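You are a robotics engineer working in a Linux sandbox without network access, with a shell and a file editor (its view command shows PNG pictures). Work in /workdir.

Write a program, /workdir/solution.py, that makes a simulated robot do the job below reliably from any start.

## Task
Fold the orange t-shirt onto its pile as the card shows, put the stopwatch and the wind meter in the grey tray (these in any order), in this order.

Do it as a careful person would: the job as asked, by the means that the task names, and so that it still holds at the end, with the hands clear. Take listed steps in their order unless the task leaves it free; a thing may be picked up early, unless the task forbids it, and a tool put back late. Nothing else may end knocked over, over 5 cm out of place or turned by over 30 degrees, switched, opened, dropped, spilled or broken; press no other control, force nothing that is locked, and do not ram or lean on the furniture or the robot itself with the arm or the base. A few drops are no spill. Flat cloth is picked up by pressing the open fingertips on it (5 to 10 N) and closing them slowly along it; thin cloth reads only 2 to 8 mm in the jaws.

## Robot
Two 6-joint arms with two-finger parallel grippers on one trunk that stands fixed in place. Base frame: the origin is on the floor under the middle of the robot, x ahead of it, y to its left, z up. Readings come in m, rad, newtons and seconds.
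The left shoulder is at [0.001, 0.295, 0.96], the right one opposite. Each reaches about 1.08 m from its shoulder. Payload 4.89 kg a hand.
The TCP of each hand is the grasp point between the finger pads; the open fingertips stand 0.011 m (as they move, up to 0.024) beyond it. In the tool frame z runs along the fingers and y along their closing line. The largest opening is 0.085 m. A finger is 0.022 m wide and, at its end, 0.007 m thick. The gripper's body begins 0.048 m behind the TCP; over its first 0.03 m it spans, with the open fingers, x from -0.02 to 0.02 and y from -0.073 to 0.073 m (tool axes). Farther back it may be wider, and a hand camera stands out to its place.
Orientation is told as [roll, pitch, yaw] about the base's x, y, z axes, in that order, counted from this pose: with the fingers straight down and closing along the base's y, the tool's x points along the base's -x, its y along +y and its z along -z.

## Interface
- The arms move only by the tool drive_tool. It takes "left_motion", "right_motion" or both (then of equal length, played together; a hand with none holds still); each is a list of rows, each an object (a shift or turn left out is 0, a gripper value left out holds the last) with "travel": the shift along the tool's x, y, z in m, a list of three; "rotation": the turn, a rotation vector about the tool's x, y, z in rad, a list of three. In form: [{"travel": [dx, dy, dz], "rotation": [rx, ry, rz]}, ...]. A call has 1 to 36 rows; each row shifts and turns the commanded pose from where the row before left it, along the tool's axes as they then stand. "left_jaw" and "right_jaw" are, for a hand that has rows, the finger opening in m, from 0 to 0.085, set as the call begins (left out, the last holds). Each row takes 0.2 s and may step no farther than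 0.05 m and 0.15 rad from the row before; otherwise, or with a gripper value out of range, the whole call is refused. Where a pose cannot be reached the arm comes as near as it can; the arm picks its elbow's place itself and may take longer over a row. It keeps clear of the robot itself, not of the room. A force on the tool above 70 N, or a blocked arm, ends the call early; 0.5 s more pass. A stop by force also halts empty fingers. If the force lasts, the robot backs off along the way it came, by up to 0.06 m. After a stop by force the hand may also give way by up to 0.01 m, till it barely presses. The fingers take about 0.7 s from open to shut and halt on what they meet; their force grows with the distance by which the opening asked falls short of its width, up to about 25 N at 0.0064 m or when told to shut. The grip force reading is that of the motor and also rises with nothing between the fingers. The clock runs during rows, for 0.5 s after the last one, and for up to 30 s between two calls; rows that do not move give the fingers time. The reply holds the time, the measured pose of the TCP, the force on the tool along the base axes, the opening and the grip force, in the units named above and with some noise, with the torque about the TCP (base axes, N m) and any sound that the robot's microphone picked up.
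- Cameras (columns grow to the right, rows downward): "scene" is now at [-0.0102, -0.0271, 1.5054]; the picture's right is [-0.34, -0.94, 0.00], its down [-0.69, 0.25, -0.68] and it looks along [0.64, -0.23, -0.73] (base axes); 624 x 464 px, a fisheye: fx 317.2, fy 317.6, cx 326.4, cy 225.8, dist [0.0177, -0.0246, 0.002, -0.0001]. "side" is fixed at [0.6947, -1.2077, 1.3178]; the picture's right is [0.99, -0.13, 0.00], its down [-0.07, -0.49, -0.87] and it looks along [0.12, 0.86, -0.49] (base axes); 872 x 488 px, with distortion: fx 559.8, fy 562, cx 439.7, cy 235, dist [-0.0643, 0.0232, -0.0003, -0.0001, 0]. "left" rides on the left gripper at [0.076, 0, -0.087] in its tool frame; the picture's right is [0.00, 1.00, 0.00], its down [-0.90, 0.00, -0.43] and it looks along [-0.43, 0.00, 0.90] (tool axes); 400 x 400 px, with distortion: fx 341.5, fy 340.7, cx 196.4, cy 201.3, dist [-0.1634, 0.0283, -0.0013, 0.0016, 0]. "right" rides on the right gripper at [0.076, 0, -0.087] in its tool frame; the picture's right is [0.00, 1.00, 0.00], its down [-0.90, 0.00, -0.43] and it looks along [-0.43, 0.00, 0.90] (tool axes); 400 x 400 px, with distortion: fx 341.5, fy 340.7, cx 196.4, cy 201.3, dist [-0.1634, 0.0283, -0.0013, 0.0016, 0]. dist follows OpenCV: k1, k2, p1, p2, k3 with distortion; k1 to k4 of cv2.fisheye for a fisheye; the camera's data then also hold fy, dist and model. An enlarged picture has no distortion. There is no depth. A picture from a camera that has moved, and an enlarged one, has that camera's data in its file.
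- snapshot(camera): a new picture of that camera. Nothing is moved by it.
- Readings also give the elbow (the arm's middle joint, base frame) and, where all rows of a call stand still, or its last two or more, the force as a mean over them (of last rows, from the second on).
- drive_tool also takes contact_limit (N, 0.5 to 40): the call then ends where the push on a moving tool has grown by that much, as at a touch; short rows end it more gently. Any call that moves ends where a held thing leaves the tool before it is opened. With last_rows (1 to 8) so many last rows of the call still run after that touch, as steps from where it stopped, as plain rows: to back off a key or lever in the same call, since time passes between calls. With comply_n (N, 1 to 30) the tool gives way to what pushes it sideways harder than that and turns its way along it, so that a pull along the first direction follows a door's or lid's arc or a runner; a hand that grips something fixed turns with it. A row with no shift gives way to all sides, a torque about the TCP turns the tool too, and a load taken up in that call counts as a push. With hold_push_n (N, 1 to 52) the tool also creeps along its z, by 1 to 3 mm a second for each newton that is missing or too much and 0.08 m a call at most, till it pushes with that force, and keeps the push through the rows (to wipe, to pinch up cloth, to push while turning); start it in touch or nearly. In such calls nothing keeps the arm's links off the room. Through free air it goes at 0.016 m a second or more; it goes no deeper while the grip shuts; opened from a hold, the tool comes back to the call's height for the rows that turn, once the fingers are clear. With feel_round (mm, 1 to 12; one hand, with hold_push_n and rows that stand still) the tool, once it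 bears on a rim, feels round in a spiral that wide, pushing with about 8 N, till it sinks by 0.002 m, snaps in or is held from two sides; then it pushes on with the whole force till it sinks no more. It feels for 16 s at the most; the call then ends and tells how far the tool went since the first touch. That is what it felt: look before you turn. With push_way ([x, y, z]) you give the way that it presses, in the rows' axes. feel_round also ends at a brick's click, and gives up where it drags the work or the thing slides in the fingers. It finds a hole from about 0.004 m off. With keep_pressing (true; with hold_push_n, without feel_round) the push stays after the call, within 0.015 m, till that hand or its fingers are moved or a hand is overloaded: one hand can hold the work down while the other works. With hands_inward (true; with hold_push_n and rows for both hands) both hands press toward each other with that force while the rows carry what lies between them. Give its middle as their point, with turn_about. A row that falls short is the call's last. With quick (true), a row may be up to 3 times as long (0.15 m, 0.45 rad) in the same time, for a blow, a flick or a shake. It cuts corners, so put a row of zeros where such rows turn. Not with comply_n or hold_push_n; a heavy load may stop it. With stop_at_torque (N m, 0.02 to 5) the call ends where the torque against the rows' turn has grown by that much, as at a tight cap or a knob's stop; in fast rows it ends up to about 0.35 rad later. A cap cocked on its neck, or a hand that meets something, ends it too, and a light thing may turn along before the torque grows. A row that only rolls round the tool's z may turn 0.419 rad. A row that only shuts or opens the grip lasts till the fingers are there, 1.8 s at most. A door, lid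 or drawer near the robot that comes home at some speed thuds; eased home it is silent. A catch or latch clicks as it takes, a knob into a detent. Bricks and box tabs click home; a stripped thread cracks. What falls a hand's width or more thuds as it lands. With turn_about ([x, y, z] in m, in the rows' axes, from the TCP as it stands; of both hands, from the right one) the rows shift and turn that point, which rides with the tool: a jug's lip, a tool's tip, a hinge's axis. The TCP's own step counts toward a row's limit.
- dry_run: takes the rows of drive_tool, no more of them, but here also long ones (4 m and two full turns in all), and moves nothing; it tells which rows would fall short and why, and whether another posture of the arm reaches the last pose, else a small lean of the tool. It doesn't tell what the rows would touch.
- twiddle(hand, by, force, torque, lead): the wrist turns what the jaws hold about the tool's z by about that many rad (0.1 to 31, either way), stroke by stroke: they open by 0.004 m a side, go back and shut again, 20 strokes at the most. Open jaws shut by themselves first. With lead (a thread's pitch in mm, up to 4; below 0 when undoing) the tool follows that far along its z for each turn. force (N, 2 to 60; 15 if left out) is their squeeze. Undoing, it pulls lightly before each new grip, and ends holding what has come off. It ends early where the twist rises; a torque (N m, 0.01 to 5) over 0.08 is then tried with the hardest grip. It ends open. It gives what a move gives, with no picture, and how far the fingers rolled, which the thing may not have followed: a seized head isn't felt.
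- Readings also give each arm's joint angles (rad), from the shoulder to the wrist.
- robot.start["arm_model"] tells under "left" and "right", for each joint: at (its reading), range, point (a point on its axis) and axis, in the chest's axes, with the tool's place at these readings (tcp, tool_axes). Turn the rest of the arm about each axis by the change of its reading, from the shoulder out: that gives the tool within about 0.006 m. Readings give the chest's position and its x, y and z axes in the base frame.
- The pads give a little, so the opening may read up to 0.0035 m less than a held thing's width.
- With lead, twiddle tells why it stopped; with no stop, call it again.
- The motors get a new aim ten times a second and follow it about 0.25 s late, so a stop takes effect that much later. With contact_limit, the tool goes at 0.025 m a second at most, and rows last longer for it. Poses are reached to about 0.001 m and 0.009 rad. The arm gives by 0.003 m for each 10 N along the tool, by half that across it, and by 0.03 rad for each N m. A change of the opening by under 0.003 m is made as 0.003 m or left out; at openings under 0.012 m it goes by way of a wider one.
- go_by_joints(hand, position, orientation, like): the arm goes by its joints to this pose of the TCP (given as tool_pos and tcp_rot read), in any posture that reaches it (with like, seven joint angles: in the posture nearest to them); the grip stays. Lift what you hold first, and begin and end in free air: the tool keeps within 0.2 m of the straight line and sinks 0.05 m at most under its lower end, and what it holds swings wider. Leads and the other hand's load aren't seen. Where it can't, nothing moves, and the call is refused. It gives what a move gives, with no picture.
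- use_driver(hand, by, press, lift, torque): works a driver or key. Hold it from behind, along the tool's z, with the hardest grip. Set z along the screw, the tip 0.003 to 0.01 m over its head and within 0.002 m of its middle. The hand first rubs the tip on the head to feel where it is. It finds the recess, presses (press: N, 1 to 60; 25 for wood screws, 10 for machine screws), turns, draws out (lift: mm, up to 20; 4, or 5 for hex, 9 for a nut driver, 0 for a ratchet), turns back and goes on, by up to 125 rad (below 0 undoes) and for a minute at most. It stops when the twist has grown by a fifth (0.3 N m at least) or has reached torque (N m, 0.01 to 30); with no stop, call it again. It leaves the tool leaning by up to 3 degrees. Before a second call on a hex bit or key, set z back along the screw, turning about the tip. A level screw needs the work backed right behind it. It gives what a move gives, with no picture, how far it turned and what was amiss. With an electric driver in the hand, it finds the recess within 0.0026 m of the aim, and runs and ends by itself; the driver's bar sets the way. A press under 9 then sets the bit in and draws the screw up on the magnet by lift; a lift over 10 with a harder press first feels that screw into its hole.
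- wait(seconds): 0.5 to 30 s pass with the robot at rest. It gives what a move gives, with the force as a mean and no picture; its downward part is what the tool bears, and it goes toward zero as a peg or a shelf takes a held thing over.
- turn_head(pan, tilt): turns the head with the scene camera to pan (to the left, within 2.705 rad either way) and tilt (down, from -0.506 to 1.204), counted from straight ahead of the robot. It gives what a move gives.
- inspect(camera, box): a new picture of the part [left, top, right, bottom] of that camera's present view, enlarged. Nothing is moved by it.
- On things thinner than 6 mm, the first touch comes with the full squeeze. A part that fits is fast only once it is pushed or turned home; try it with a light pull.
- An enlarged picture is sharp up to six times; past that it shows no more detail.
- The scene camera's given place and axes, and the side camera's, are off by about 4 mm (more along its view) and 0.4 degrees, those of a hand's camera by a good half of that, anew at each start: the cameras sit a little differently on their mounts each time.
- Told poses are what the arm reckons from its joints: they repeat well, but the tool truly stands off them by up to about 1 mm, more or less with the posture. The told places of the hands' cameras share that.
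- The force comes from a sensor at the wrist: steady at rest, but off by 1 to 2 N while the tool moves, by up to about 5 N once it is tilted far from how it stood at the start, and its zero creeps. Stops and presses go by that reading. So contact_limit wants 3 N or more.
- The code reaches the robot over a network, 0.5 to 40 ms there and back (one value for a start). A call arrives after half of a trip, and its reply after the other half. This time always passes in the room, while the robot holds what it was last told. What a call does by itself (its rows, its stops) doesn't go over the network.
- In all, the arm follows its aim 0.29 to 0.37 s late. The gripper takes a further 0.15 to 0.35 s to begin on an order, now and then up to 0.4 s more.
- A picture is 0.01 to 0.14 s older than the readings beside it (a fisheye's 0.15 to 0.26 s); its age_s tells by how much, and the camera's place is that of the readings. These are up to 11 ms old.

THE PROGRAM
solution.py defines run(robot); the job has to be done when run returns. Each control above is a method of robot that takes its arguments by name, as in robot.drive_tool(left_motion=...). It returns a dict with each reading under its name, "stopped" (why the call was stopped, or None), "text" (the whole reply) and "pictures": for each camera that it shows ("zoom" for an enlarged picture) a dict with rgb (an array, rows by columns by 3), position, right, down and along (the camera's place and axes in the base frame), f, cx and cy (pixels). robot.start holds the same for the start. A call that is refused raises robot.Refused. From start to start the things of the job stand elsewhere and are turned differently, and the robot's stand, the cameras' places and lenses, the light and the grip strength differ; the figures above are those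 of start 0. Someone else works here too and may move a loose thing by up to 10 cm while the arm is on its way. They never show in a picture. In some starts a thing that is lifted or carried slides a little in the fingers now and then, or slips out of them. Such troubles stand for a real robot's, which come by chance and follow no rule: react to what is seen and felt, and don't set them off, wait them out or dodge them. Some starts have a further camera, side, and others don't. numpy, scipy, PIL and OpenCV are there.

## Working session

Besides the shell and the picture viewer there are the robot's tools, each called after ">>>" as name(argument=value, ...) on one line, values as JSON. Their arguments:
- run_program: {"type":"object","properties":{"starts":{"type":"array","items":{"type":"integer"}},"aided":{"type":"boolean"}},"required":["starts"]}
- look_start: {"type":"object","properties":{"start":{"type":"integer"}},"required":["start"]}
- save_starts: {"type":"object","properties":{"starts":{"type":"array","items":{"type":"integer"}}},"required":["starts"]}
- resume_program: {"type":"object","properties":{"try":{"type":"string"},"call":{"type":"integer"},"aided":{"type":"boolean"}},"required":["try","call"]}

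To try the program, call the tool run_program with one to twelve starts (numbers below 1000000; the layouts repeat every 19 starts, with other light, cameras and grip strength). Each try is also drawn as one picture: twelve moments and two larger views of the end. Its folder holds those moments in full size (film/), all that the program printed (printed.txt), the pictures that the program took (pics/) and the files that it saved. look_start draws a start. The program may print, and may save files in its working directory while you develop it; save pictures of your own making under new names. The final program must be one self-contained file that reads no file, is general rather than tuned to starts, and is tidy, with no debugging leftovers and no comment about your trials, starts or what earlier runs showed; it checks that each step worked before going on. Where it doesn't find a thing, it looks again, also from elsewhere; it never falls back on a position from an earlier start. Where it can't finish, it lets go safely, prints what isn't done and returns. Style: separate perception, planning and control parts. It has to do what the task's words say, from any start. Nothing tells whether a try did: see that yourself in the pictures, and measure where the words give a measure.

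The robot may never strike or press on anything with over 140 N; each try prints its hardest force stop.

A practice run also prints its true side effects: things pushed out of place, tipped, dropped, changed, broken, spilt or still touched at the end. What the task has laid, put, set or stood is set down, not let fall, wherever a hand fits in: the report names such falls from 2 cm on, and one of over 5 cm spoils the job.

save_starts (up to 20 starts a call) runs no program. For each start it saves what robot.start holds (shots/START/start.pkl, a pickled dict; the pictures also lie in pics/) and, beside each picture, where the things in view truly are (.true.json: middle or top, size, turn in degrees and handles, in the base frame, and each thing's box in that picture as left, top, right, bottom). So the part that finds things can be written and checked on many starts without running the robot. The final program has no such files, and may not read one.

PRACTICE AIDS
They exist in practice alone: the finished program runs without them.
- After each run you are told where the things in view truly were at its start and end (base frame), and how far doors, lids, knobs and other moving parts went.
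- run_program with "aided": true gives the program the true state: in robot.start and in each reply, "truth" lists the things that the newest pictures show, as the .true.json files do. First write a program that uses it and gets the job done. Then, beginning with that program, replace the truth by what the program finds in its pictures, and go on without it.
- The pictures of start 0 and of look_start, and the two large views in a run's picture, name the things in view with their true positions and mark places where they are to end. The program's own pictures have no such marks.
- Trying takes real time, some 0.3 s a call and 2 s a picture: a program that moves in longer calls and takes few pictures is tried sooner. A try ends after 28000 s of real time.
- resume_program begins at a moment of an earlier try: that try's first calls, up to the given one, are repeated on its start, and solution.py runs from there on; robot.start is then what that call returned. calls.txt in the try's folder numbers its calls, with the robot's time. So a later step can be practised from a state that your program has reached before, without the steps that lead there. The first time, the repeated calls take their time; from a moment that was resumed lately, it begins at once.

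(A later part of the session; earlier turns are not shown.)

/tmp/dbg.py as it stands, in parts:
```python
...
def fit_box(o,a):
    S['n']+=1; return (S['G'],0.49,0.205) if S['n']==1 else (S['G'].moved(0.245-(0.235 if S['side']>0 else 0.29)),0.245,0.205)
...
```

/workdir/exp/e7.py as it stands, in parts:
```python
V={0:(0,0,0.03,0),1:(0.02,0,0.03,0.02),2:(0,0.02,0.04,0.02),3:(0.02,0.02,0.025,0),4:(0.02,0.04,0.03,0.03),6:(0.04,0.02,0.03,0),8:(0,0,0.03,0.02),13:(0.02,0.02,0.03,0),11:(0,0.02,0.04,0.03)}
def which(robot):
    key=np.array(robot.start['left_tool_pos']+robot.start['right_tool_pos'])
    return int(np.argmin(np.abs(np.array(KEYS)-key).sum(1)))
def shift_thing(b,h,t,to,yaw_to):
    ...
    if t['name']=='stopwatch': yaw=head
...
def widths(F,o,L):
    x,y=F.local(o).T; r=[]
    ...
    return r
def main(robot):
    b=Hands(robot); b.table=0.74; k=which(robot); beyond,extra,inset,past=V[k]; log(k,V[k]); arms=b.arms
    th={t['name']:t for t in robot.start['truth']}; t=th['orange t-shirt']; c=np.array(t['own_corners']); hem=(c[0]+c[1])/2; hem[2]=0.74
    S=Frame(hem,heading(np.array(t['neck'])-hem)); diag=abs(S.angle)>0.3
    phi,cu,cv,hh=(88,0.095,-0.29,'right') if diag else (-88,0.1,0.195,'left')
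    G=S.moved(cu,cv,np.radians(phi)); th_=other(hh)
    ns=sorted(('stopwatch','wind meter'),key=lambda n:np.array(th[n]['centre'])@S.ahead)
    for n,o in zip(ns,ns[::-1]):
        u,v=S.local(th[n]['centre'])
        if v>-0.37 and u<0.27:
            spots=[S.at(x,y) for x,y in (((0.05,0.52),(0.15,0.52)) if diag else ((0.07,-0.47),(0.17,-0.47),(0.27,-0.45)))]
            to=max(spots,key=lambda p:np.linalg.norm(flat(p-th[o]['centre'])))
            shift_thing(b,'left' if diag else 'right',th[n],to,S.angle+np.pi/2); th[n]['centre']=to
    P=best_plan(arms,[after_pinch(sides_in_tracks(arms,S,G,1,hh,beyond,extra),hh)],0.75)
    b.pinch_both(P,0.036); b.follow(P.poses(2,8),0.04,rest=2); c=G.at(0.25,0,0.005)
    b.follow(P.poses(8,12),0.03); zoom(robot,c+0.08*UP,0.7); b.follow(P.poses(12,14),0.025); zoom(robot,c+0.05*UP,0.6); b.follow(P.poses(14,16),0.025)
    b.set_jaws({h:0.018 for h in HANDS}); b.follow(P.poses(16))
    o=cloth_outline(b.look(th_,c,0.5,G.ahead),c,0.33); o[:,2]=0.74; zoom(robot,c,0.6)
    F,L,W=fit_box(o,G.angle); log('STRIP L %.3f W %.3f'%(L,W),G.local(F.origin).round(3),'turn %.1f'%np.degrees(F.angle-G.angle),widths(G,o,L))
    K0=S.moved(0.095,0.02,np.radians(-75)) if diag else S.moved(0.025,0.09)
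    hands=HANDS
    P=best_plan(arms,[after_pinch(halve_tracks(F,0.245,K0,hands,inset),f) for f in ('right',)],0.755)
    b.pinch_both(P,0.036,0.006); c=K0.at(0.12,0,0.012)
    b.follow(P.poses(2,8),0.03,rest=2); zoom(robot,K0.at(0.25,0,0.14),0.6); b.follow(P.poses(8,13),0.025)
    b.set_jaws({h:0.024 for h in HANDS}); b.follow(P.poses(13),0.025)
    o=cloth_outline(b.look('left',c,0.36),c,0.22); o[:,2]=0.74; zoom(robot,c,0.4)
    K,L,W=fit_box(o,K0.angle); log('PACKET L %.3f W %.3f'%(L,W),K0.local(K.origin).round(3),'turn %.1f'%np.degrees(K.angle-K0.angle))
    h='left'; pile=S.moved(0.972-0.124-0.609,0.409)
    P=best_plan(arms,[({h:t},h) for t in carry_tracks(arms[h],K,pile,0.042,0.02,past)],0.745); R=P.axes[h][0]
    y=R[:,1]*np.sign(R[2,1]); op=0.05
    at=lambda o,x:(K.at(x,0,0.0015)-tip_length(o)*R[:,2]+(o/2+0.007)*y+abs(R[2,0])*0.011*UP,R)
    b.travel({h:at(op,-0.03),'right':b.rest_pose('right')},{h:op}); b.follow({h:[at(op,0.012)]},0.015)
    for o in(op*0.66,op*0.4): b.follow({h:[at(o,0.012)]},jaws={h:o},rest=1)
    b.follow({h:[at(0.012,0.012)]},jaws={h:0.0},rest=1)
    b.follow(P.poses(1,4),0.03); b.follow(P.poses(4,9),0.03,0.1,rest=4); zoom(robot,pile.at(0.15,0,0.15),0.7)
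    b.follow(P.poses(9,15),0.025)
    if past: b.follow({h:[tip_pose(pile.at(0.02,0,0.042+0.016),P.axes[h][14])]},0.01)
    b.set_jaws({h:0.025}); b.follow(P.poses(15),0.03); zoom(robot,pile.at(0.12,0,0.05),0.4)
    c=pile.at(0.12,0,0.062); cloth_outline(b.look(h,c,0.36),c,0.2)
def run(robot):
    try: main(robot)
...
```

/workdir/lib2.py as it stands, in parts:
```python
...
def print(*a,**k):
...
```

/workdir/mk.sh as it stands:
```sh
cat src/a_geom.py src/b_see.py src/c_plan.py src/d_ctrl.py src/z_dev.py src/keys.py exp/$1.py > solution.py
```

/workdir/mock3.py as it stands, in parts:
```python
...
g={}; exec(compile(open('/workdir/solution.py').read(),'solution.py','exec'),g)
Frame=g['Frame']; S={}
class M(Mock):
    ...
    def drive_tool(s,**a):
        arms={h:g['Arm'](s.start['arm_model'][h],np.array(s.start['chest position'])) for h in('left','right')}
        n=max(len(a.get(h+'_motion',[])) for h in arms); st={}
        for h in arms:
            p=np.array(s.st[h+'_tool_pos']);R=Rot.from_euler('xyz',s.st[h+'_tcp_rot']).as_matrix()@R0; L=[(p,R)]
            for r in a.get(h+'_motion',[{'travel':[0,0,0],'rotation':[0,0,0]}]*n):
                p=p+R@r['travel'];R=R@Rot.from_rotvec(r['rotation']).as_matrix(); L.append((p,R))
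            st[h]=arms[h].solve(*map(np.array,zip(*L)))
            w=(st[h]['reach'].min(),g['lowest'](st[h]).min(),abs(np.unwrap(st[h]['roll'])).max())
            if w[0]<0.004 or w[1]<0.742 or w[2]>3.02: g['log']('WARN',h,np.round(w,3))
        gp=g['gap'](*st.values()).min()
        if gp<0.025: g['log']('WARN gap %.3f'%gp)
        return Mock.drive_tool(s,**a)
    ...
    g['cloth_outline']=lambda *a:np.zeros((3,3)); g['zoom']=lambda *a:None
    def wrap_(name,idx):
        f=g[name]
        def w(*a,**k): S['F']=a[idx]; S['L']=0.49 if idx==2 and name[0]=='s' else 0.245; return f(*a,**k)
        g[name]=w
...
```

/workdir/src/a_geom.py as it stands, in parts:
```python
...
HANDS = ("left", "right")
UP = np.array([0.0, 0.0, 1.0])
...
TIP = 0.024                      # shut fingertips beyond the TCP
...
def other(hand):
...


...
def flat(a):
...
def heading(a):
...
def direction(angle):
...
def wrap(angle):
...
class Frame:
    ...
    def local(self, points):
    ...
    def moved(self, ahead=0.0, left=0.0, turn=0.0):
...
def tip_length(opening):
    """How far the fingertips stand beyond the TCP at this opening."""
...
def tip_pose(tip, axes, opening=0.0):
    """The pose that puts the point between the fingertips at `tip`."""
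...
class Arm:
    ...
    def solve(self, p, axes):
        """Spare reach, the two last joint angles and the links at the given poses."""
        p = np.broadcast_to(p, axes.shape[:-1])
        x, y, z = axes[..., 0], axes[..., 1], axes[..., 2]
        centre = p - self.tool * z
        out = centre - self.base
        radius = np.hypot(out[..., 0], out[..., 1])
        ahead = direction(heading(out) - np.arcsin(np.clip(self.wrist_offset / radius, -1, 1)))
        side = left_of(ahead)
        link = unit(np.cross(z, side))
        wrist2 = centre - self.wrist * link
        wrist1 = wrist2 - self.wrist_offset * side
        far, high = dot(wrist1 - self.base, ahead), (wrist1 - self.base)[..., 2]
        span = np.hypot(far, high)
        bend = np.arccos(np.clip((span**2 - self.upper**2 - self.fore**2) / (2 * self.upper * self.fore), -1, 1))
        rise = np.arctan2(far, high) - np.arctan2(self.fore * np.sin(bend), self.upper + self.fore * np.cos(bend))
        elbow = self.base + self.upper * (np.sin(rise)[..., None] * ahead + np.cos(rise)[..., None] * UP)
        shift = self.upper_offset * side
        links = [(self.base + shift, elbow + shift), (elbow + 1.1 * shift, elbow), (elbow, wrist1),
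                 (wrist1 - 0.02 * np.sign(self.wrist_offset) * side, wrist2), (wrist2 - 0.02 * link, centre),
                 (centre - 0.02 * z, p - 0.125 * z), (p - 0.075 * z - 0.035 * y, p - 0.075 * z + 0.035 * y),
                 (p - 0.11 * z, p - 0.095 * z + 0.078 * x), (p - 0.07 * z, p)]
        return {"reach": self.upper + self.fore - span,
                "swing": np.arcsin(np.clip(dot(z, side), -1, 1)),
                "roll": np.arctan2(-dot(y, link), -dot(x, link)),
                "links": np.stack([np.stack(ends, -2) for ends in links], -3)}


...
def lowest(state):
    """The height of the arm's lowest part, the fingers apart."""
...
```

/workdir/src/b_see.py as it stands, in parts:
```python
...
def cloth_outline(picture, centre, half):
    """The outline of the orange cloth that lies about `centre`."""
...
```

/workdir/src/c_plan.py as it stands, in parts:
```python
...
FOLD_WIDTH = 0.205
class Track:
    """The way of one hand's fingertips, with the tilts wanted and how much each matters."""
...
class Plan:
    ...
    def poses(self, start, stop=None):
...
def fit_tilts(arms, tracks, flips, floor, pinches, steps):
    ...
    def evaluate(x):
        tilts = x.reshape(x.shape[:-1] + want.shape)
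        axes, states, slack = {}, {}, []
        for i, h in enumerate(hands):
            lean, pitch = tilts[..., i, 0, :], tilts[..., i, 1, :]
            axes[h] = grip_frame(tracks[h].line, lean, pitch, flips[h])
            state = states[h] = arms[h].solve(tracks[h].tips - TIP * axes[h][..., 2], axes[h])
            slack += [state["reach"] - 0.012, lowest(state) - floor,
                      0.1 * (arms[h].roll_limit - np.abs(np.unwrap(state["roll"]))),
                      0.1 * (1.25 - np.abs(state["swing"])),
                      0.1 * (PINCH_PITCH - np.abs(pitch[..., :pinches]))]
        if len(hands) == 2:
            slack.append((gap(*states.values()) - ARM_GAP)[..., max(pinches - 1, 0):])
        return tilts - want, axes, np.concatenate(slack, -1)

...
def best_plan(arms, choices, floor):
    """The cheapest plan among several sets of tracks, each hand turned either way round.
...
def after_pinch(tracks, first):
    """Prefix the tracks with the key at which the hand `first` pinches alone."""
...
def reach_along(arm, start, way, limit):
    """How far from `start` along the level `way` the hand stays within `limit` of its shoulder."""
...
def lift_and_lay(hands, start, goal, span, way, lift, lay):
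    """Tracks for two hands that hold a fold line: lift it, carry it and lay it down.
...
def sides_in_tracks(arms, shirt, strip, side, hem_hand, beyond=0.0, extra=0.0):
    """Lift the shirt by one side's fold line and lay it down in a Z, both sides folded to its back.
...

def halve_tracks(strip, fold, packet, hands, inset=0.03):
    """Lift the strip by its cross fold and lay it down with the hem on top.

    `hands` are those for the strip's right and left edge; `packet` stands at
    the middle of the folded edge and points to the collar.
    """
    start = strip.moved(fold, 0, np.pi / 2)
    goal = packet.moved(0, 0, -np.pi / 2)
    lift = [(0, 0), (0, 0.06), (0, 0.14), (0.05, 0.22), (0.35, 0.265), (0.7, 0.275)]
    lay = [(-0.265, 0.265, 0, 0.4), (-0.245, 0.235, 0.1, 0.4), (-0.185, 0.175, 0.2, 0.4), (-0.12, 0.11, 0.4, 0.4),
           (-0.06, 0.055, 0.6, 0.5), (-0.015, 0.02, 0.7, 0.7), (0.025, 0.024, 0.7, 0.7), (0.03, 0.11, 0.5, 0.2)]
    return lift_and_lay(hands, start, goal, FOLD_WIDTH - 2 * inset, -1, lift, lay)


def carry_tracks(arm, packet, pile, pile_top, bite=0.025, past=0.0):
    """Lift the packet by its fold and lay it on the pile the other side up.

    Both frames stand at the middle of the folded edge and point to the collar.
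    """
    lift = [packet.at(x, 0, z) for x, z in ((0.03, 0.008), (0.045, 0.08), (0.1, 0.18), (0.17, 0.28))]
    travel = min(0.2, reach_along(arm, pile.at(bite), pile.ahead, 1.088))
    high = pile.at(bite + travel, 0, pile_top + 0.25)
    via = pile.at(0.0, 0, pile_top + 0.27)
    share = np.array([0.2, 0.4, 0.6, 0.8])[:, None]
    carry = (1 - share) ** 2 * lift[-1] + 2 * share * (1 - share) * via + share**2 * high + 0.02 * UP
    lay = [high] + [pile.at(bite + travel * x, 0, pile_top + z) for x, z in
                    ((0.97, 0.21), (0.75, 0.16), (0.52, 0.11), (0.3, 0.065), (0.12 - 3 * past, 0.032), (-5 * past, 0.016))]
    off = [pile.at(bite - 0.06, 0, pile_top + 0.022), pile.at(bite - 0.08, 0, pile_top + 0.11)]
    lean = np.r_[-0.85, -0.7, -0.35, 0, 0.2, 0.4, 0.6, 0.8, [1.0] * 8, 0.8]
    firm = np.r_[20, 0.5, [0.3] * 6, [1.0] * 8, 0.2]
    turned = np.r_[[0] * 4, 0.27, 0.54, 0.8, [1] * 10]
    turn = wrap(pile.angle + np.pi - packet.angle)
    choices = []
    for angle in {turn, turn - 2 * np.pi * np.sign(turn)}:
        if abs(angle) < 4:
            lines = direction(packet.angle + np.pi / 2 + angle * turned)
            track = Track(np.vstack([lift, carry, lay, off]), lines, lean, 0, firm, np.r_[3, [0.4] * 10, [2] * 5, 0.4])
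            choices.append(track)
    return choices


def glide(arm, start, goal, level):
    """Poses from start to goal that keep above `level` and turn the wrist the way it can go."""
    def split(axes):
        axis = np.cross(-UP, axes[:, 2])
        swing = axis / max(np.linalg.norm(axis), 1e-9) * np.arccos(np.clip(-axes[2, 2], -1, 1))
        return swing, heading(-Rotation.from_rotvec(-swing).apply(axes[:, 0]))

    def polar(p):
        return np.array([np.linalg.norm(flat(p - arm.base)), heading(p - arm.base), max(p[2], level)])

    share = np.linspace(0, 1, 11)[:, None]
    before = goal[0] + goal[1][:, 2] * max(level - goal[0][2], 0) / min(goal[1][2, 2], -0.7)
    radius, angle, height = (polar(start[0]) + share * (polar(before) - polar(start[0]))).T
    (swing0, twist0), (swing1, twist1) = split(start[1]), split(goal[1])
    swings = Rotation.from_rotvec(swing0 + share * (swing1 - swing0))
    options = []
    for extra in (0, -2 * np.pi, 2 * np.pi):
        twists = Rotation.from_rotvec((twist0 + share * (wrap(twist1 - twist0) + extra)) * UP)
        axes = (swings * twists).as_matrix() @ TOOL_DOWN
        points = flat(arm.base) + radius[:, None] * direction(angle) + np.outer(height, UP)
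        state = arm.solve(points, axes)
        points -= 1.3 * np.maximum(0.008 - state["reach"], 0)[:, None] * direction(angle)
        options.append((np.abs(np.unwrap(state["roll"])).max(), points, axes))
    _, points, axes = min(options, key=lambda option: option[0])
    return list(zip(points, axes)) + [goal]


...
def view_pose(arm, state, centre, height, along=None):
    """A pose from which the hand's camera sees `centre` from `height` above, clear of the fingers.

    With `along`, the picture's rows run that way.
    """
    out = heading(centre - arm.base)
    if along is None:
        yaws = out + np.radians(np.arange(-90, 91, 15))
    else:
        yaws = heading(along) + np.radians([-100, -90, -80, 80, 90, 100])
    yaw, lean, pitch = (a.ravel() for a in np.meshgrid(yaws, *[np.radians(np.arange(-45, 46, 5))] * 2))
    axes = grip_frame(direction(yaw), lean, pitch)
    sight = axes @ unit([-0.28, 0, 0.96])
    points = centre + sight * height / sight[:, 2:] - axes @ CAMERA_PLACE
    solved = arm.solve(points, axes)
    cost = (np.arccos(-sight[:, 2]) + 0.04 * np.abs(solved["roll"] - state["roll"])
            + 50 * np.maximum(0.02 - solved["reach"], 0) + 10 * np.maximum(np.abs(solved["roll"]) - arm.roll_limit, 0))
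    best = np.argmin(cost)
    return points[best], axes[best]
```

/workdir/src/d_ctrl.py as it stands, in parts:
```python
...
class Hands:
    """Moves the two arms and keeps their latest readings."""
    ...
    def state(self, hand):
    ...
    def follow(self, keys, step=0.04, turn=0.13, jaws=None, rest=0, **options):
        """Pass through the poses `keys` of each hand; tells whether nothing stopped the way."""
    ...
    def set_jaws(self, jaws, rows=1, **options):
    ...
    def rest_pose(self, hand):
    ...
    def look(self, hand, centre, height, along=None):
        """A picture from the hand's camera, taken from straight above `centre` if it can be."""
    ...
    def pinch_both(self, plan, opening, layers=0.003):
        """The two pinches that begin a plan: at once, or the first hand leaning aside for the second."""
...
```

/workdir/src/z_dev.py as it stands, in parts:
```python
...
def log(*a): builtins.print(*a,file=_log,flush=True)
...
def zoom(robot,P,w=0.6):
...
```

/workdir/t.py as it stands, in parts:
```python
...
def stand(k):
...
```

View /tmp/s1.png

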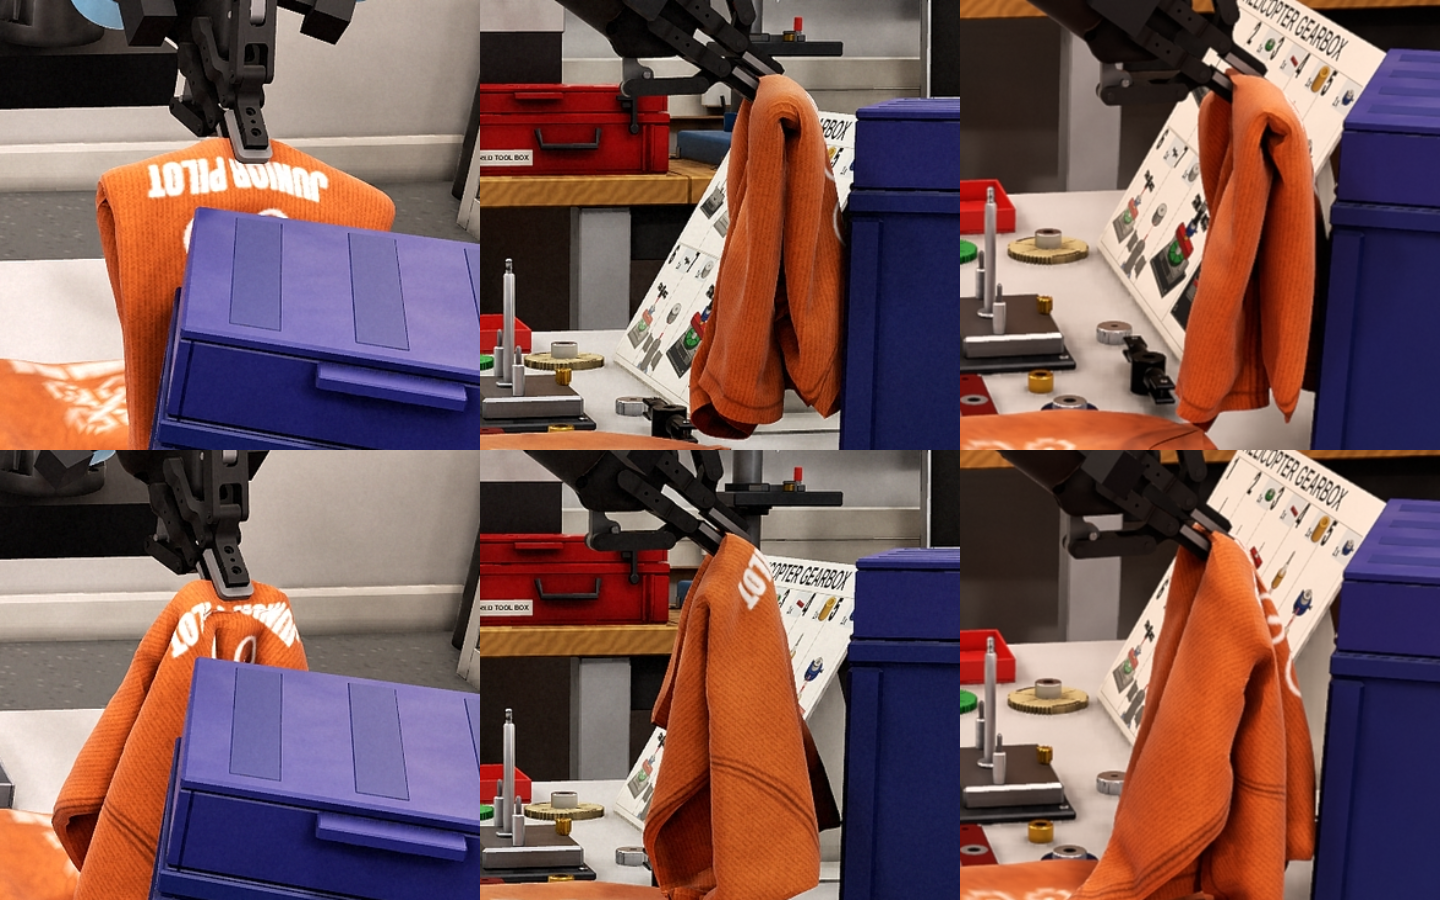

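```bash
cd /workdir && cat > /tmp/q.py <<'E'
exec(open('t.py').read())
for k in (11,13):
    arms,S,s=stand(k); print(np.round(s['arm_model']['left']['range'],2).tolist(), arms['left'].base, arms['left'].upper,arms['left'].fore,arms['left'].wrist,arms['left'].tool,arms['left'].wrist_offset)
    G=S.moved(0.095,-0.29,np.radians(88)); P=best_plan(arms,[after_pinch(sides_in_tracks(arms,S,G,1,'right',0,0.02),'right')],0.75)
    st=arms['left'].solve(P.tips['left']-TIP*P.axes['left'][:,:,2],P.axes['left']); print('span',(arms['left'].upper+arms['left'].fore-st['reach'])[-7:], st['swing'][-7:],st['roll'][-7:]); print(st['links'][-3].reshape(9,6))
E
python3 /tmp/q.py; cat runs/010_start11/printed.txt | head
```

```text
[[-2.97, 2.97], [-1.66, 1.95], [0.0, 0.0], [0.03, 2.86], [-1.15, 4.76], [-2.97, 2.97], [-3.05, 3.05]] [0.06 0.42 0.96] 0.4250525646609426 0.39204313360904264 0.09995281999999998 0.24201499999999998 -0.13401889999999997
span [0.48  0.371 0.259 0.167 0.139 0.116 0.18 ] [0.031 0.057 0.098 0.173 0.215 0.244 0.133] [-1.406 -1.374 -1.327 -1.248 -1.198 -1.133 -1.185]
[[0.105 0.289 0.96  0.306 0.359 1.328]
 [0.31  0.346 1.328 0.26  0.489 1.328]
 [0.26  0.489 1.328 0.19  0.465 0.943]
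 [0.184 0.484 0.943 0.234 0.338 0.943]
 [0.217 0.332 0.935 0.319 0.367 0.987]
 [0.312 0.361 1.005 0.358 0.407 0.885]
 [0.353 0.404 0.824 0.398 0.445 0.858]
 [0.363 0.413 0.872 0.315 0.474 0.86 ]
 [0.377 0.426 0.836 0.4   0.45  0.775]]
[[-2.97, 2.97], [-1.66, 1.95], [0.0, 0.0], [0.03, 2.86], [-1.15, 4.76], [-2.97, 2.97], [-3.05, 3.05]] [0.06 0.42 0.96] 0.42502770948742297 0.39207595570786635 0.10002240000000005 0.24201443000000003 -0.13403388
span [0.497 0.392 0.288 0.205 0.18  0.161 0.215] [0.    0.043 0.106 0.208 0.262 0.293 0.156] [1.811 1.858 1.924 2.024 2.084 2.157 2.104]
[[0.085 0.284 0.96  0.277 0.319 1.337]
 [0.28  0.306 1.337 0.253 0.455 1.337]
 [0.253 0.455 1.337 0.237 0.452 0.946]
 [0.233 0.472 0.946 0.261 0.32  0.946]
 [0.243 0.317 0.937 0.35  0.336 0.987]
 [0.343 0.33  1.005 0.391 0.375 0.885]
 [0.431 0.412 0.858 0.386 0.37  0.824]
 [0.396 0.38  0.872 0.455 0.327 0.858]
 [0.41  0.393 0.836 0.435 0.416 0.775]]
```

View /workdir/runs/010_start11/film.png

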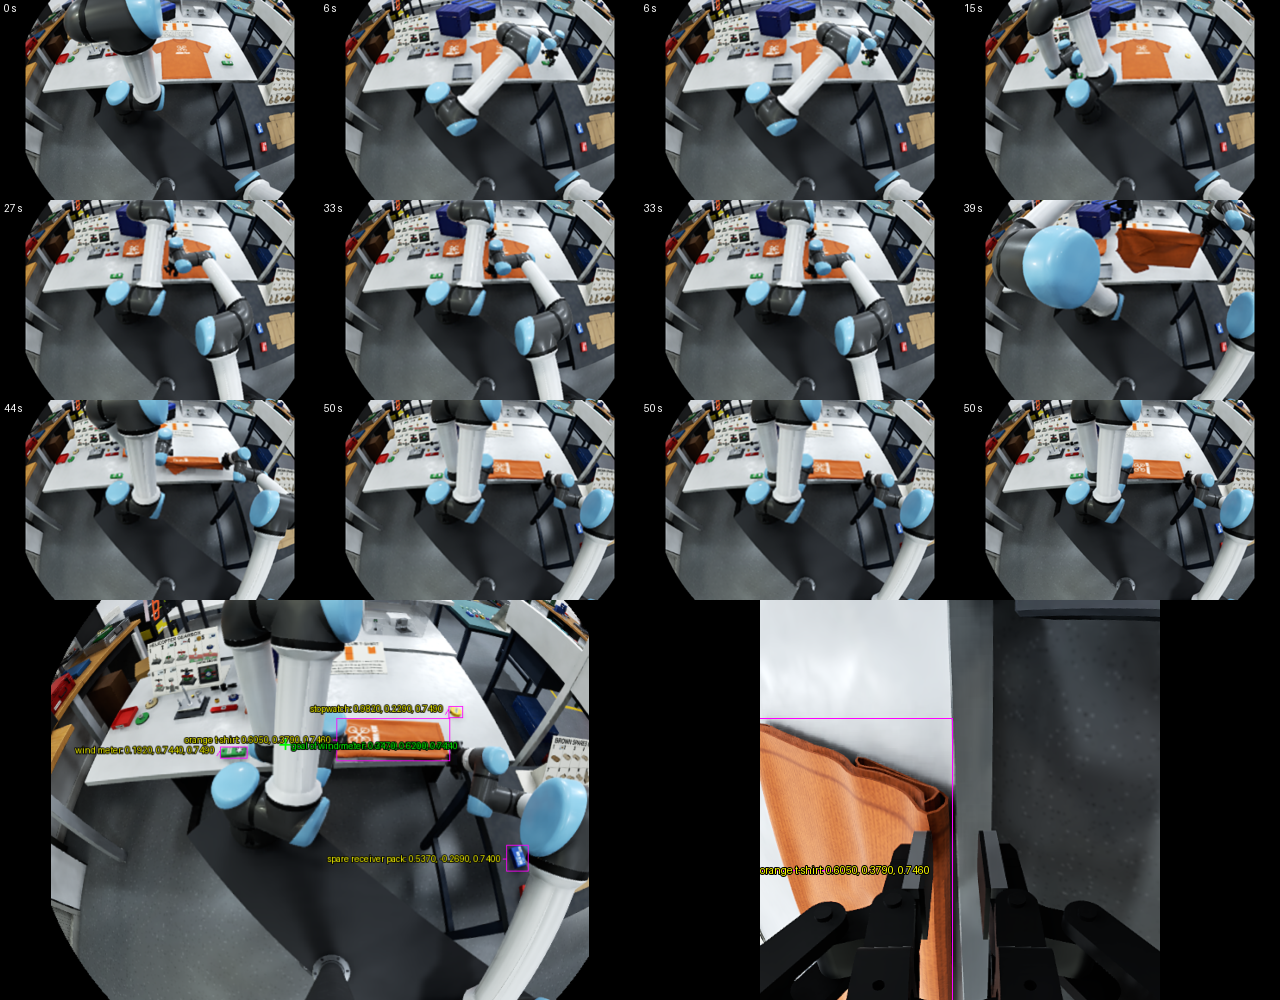

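```bash
cd /workdir && python3 - <<'E'
s=open('src/a_geom.py').read()
s=s.replace("""        return {"reach": self.upper + self.fore - span,
""","""        return {"reach": self.upper + self.fore - span,
                "room": span - 0.18,
""").replace('"""Spare reach, the two last joint angles and the links at the given poses."""','"""Spare reach outward and inward, the two last joint angles and the links at the given poses."""')
open('src/a_geom.py','w').write(s)
s=open('src/c_plan.py').read()
s=s.replace("""slack += [state["reach"] - 0.012, lowest(state) - floor,""","""slack += [state["reach"] - 0.012, state["room"], lowest(state) - floor,""")
s=s.replace("""+ 50 * np.maximum(0.02 - solved["reach"], 0) + 10""","""+ 50 * np.maximum(0.02 - np.minimum(solved["reach"], solved["room"]), 0)
            + 10""")
a=s.index('def halve_tracks'); b=s.index('def carry_tracks')
s=s[:a]+'''def halve_tracks(strip, fold, hands, way, back, ahead, height, inset=0.03):
    """Lift the strip's cross fold a little and draw it over one half, which rolls under.

    `hands` are those for the strip's right and left edge. The fold goes `back`,
    then to `ahead` of where it lay: toward the hem (`way` 1) or the collar (-1).
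    """
    start = strip.moved(fold, 0, np.pi / 2)
    lift = [(0, 0), (0.1, 0.04), (0.45, 0.75 * height)]
    lay = [(-back, height, 0, 0.3), (0.5 * (ahead - 0.13 - back), height, 0.2, 0.3), (ahead - 0.13, height - 0.01, 0.4, 0.3),
           (ahead - 0.06, 0.065, 0.6, 0.5), (ahead - 0.015, 0.02, 0.7, 0.7),
           (ahead + 0.025, 0.024, 0.7, 0.7), (ahead + 0.03, 0.11, 0.5, 0.2)]
    return lift_and_lay(hands, start, start, FOLD_WIDTH - 2 * inset, way, lift, lay)


'''+s[b:]
a=s.index('def carry_tracks'); b=s.index('def glide')
s=s[:a]+'''def carry_tracks(arm, packet, face_up, pile, pile_top, bite, lean, past=0.0):
    """Lift the packet by its fold and lay it face up on the pile.

    Both frames stand at the middle of the folded edge and point to the collar.
    """
    lift = [packet.at(x, 0, z) for x, z in ((bite, 0.012), (bite + 0.03, 0.08), (0.11, 0.18), (0.19, 0.28))]
    hang = 0.235 - bite
    travel = min(hang - 0.015, reach_along(arm, pile.at(bite), pile.ahead, 1.088))
    high = pile.at(bite + travel, 0, pile_top + hang + 0.04)
    via = pile.at(0.05, 0, pile_top + hang + 0.05)
    share = np.array([0.2, 0.4, 0.6, 0.8])[:, None]
    carry = (1 - share) ** 2 * lift[-1] + 2 * share * (1 - share) * via + share**2 * high + 0.02 * UP
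    lay = [high] + [pile.at(bite + travel * x - past * (1 - x), 0, pile_top + 0.016 + (hang - 0.016) * x) for x in
                    (0.97, 0.75, 0.52, 0.3, 0.12, 0)]
    off = [pile.at(-0.03, 0, pile_top + 0.022), pile.at(-0.05, 0, pile_top + 0.11)]
    if face_up:
        leans = np.r_[lean, 0.9, 0.6, 0.5, 0.5, 0.6, 0.7, 0.8, [1.0] * 8, 0.8]
    else:
        leans = np.r_[-lean, -0.7, -0.35, 0, 0.2, 0.4, 0.6, 0.8, [1.0] * 8, 0.8]
    firm = np.r_[20, 0.5, [0.3] * 6, [1.0] * 8, 0.2]
    turned = np.r_[[0] * 4, 0.27, 0.54, 0.8, [1] * 10]
    first = packet.angle + (-np.pi / 2 if face_up else np.pi / 2)
    turn = wrap(pile.angle - np.pi / 2 - first)
    choices = []
    for angle in {turn, turn - 2 * np.pi * np.sign(turn)}:
        if abs(angle) < 4:
            lines = direction(first + angle * turned)
            track = Track(np.vstack([lift, carry, lay, off]), lines, leans, 0, firm, np.r_[3, [0.4] * 10, [2] * 5, 0.4])
            choices.append(track)
    return choices


'''+s[b:]
open('src/c_plan.py','w').write(s)

s=open('exp/e7.py').read()
a=s.index('def which'); b=s.index('def main')
s='''V={0:(-1,0.145,'edge',0),1:(-1,0.17,'scoop',0),2:(-1,0.12,'edge',0.02),3:(-1,0.17,'scoop',0.02),5:(1,0.145,'edge',0.03),4:(1,0.145,'edge',0.02),17:(1,0.17,'scoop',0.02),13:(1,0.14,'scoop',0.02),11:(1,0.11,'scoop',0)}
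'''+s[a:b]+'''def main(robot):
    b=Hands(robot); b.table=0.74; k=which(robot); side,H,grip,past=V[k]; log(k,V[k]); arms=b.arms
    th={t['name']:t for t in robot.start['truth']}; t=th['orange t-shirt']; c=np.array(t['own_corners']); hem=(c[0]+c[1])/2; hem[2]=0.74
    S=Frame(hem,heading(np.array(t['neck'])-hem)); diag=abs(S.angle)>0.3
    phi,cu,cv,hh=(88,0.09,-0.29,'right') if diag else (0,0.0,0.08 if side<0 else 0.095,'left')
    G=S.moved(cu,cv,np.radians(phi)); th_=other(hh)
    ns=sorted(('stopwatch','wind meter'),key=lambda n:np.array(th[n]['centre'])@S.ahead)
    for n,o in zip(ns,ns[::-1]):
        u,v=S.local(th[n]['centre'])
        if diag and v>-0.37 and u<0.27:
            to=max([S.at(0.05,0.52),S.at(0.15,0.52)],key=lambda p:np.linalg.norm(flat(p-th[o]['centre'])))
            shift_thing(b,'left',th[n],to,S.angle+np.pi/2); th[n]['centre']=to
    P=best_plan(arms,[after_pinch(sides_in_tracks(arms,S,G,side,hh,0.025,0.005),hh)],0.75)
    b.pinch_both(P,0.036); b.follow(P.poses(2,8),0.04,rest=2); c=G.at(0.25,0,0.005)
    b.follow(P.poses(8,12),0.03); b.follow(P.poses(12,16),0.025)
    b.set_jaws({h:0.018 for h in HANDS}); b.follow(P.poses(16))
    o=cloth_outline(b.look(th_,c,0.5,G.ahead),c,0.33); o[:,2]=0.74; zoom(robot,c,0.6)
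    F,L,W=fit_box(o,G.angle); log('STRIP L %.3f W %.3f'%(L,W),G.local(F.origin).round(3),'turn %.1f'%np.degrees(F.angle-G.angle),widths(G,o,L))
    fold=0.245
    if diag: hands,way,back=HANDS,-1,0.25; ahead=0.245+np.sqrt(0.23**2-H*H)-0.01-back
    else:
        hands,way=HANDS[::-1],1; back=min(0.125,reach_along(arms['left'],F.at(fold,0.0725),F.ahead,1.08)); ahead=fold+S.local(F.origin)[0]+0.019+(0.042 if grip=='edge' else -0.005)
    log('WAVE back %.3f ahead %.3f'%(back,ahead))
    P=best_plan(arms,[after_pinch(halve_tracks(F,fold,hands,way,back,ahead,H),f) for f in ('right',)],0.755)
    K0=F.moved(fold-way*ahead,0,0 if way>0 else np.pi); c=K0.at(0.12,0,0.012)
    b.pinch_both(P,0.036,0.006)
    b.follow(P.poses(2,5),0.025); zoom(robot,F.at(fold+way*back,0,0.07),0.6); b.follow(P.poses(5,7),0.025); zoom(robot,c+0.05*UP,0.5); b.follow(P.poses(7,9),0.025)
    b.set_jaws({h:0.024 for h in HANDS}); b.follow(P.poses(9),0.025)
    o=cloth_outline(b.look('left',c,0.36),c,0.22); o[:,2]=0.74; zoom(robot,c,0.4)
    K,L,W=fit_box(o,K0.angle); log('PACKET L %.3f W %.3f'%(L,W),K0.local(K.origin).round(3),'turn %.1f'%np.degrees(K.angle-K0.angle))
    h='left'; pile=S.moved(0.972-0.124-0.609,0.409)
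    bite=(-0.019-S.local(K.origin)[0])-0.004 if grip=='edge' else 0.018; log('BITE %.3f'%bite)
    P=best_plan(arms,[({h:t},h) for t in carry_tracks(arms[h],K,way>0,pile,0.042,bite+0.005,1.35 if grip=='edge' else 0.85,past)],0.7 if grip=='edge' else 0.745); R=P.axes[h][0]
    if grip=='edge':
        op=0.06; b.travel({h:tip_pose(K.at(-0.04,0,0.0),R,op),'right':b.rest_pose('right')},{h:op}); b.follow({h:[tip_pose(K.at(bite-0.012,0,0.0),R,op)]},0.015)
        b.follow({h:[tip_pose(K.at(bite,0,0.008),R,0)]},jaws={h:0.0},rest=3)
    else:
        y=R[:,1]*np.sign(R[2,1]); op=0.05
        at=lambda o,x:(K.at(x,0,0.0015)-tip_length(o)*R[:,2]+(o/2+0.007)*y+abs(R[2,0])*0.011*UP,R)
        b.travel({h:at(op,-0.03),'right':b.rest_pose('right')},{h:op}); b.follow({h:[at(op,0.012)]},0.015)
        for o in(op*0.66,op*0.4): b.follow({h:[at(o,0.012)]},jaws={h:o},rest=1)
        b.follow({h:[at(0.012,0.012)]},jaws={h:0.0},rest=1)
    b.follow(P.poses(1,9),0.025,0.1,rest=3); zoom(robot,pile.at(0.15,0,0.15),0.7)
    b.follow(P.poses(9,15),0.025)
    if past: b.follow({h:[tip_pose(pile.at(bite+0.005,0,0.042+0.016),P.axes[h][14])]},0.01)
    b.set_jaws({h:0.025}); b.follow(P.poses(15),0.03); zoom(robot,pile.at(0.12,0,0.05),0.4)
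    c=pile.at(0.12,0,0.062); cloth_outline(b.look(h,c,0.36),c,0.2)
def run(robot):
    try: main(robot)
    except Exception:
        import traceback; log(traceback.format_exc())
'''
open('exp/e8.py','w').write(s)
s=open('mock3.py').read()
a=s.index("    def wrap_")
s=s[:a]+'''    def fit_box(o,a):
        f=sys._getframe(1).f_locals; return (f['K0'],0.245,0.205) if 'K0' in f else (f['G'],0.49,0.205)
    g.update(fit_box=fit_box)
    for k in sys.argv[1:]: g['log']('=====',k); g['run'](M(int(k)))
'''
s=s.replace("w=(st[h]['reach'].min(),","w=(min(st[h]['reach'].min(),st[h]['room'].min()+0.02),")
open('mock3.py','w').write(s)
E
sh mk.sh e8; python3 mock3.py 0 1 5 4 17 13 11 && grep -E "====|WARN|Trouble|PLAN|Error|WAVE|BITE" /tmp/m/log.txt | cut -c1-220
```

```text
===== 0
PLAN cost 0.70 slack -0.000 {'left': -1, 'right': 1} left cpu 7.5
WAVE back 0.125 ahead 0.306
PLAN cost 0.24 slack -0.000 {'right': 1, 'left': -1} right cpu 1.9
BITE 0.038
PLAN cost 1.22 slack -0.001 {'left': 1} left cpu 0.1
WARN left [0.036 0.689 1.607]
WARN left [0.148 0.689 0.765]
WARN left [0.043 0.697 1.448]
===== 1
PLAN cost 0.68 slack -0.000 {'left': -1, 'right': 1} left cpu 9.3
WAVE back 0.125 ahead 0.259
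PLAN cost 0.25 slack -0.000 {'right': 1, 'left': 1} right cpu 1.8
BITE 0.018
PLAN cost 0.00 slack 0.018 {'left': 1} left cpu 0.0
===== 5
PLAN cost 0.53 slack -0.000 {'left': 1, 'right': 1} left cpu 5.8
WAVE back 0.125 ahead 0.306
PLAN cost 0.21 slack -0.000 {'right': 1, 'left': 1} right cpu 1.7
BITE 0.038
PLAN cost 1.28 slack -0.001 {'left': 1} left cpu 0.1
WARN left [0.034 0.689 1.271]
WARN left [0.158 0.689 0.768]
WARN left [0.055 0.697 1.463]
===== 4
PLAN cost 0.50 slack -0.000 {'left': -1, 'right': 1} left cpu 5.6
WAVE back 0.125 ahead 0.306
PLAN cost 0.31 slack -0.000 {'right': -1, 'left': -1} right cpu 2.8
BITE 0.038
PLAN cost 1.09 slack -0.001 {'left': 1} left cpu 0.1
WARN left [0.025 0.689 1.326]
WARN left [0.122 0.689 0.759]
WARN left [0.017 0.697 1.422]
===== 17
PLAN cost 0.49 slack -0.000 {'left': -1, 'right': 1} left cpu 4.7
WAVE back 0.115 ahead 0.259
PLAN cost 1.23 slack -0.001 {'right': 1, 'left': -1} right cpu 2.6
BITE 0.018
PLAN cost 0.00 slack -0.000 {'left': 1} left cpu 0.1
===== 13
PLAN cost 0.60 slack -0.000 {'right': 1, 'left': 1} right cpu 6.7
WAVE back 0.250 ahead 0.167
PLAN cost 0.17 slack -0.000 {'left': -1, 'right': -1} right cpu 1.4
BITE 0.018
PLAN cost 0.00 slack -0.000 {'left': 1} left cpu 0.0
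===== 11
PLAN cost 0.63 slack -0.000 {'right': 1, 'left': 1} right cpu 10.7
WAVE back 0.250 ahead 0.187
PLAN cost 0.68 slack -0.000 {'left': 1, 'right': -1} right cpu 1.5
BITE 0.018
PLAN cost 0.00 slack -0.000 {'left': 1} left cpu 0.1
WARN left [0.    0.795 2.016]
```

```bash
cd /workdir; ls; ls runs; wc -l src/* exp/* solution.py; cat mk.sh rep.sh
```

```text
dump.py
exp
kin.py
lib.py
lib2.py
lib3.py
mk.sh
mock.py
mock2.py
mock3.py
per.py
pics
rect.py
rep.sh
runs
search.py
sheet.py
shots
solution.py
src
start0
t.py
t2.py
002_start0
003_start3
004_start11
004_start13
004_start8
005_start13
006_start13
006_start2
006_start6
006_start8
007_start0
007_start1
007_start10
007_start11
007_start13
007_start17
007_start2
007_start3
007_start4
007_start6
007_start8
007_start9
008_start0
008_start1
008_start10
008_start11
008_start13
008_start17
008_start2
008_start3
008_start4
008_start6
008_start8
008_start9
009_start0
009_start1
009_start11
009_start13
009_start17
009_start2
009_start4
009_start6
009_start8
010_start0
010_start1
010_start11
010_start13
010_start2
010_start3
010_start4
010_start6
010_start8
   171 src/a_geom.py
   102 src/b_see.py
   282 src/c_plan.py
   118 src/d_ctrl.py
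     1 src/keys.py
   102 src/old_b_see_F.py
   310 src/old_c_plan_F.py
    28 src/z_dev.py
    17 exp/e1.py
    22 exp/e2.py
    14 exp/e3.py
    66 exp/e4.py
   133 exp/e5.py
    65 exp/e6.py
    60 exp/e7.py
    68 exp/e8.py
   770 solution.py
  2329 total
cat src/a_geom.py src/b_see.py src/c_plan.py src/d_ctrl.py src/z_dev.py src/keys.py exp/$1.py > solution.py
r=$1; shift
for k in "$@"; do echo == $k $(grep -E "^set_jaws<pinch" runs/${r}_start$k/log.txt | grep -oE "\|[lr] |op [0-9.]+" | tr -d '|\n' | sed 's/op /=/g;s/ //g;s/\([lr]\)=/ \1=/g'); grep -E "^([A-Z]{4,} |Trouble|[A-Za-z]*Error|[0-9]+ )" runs/${r}_start$k/log.txt | grep -v ^PLAN | cut -c1-220;  grep -E "stopped'|short" runs/${r}_start$k/log.txt | sed 's/F\[[^]]*\]//g' | cut -c1-230; done
```

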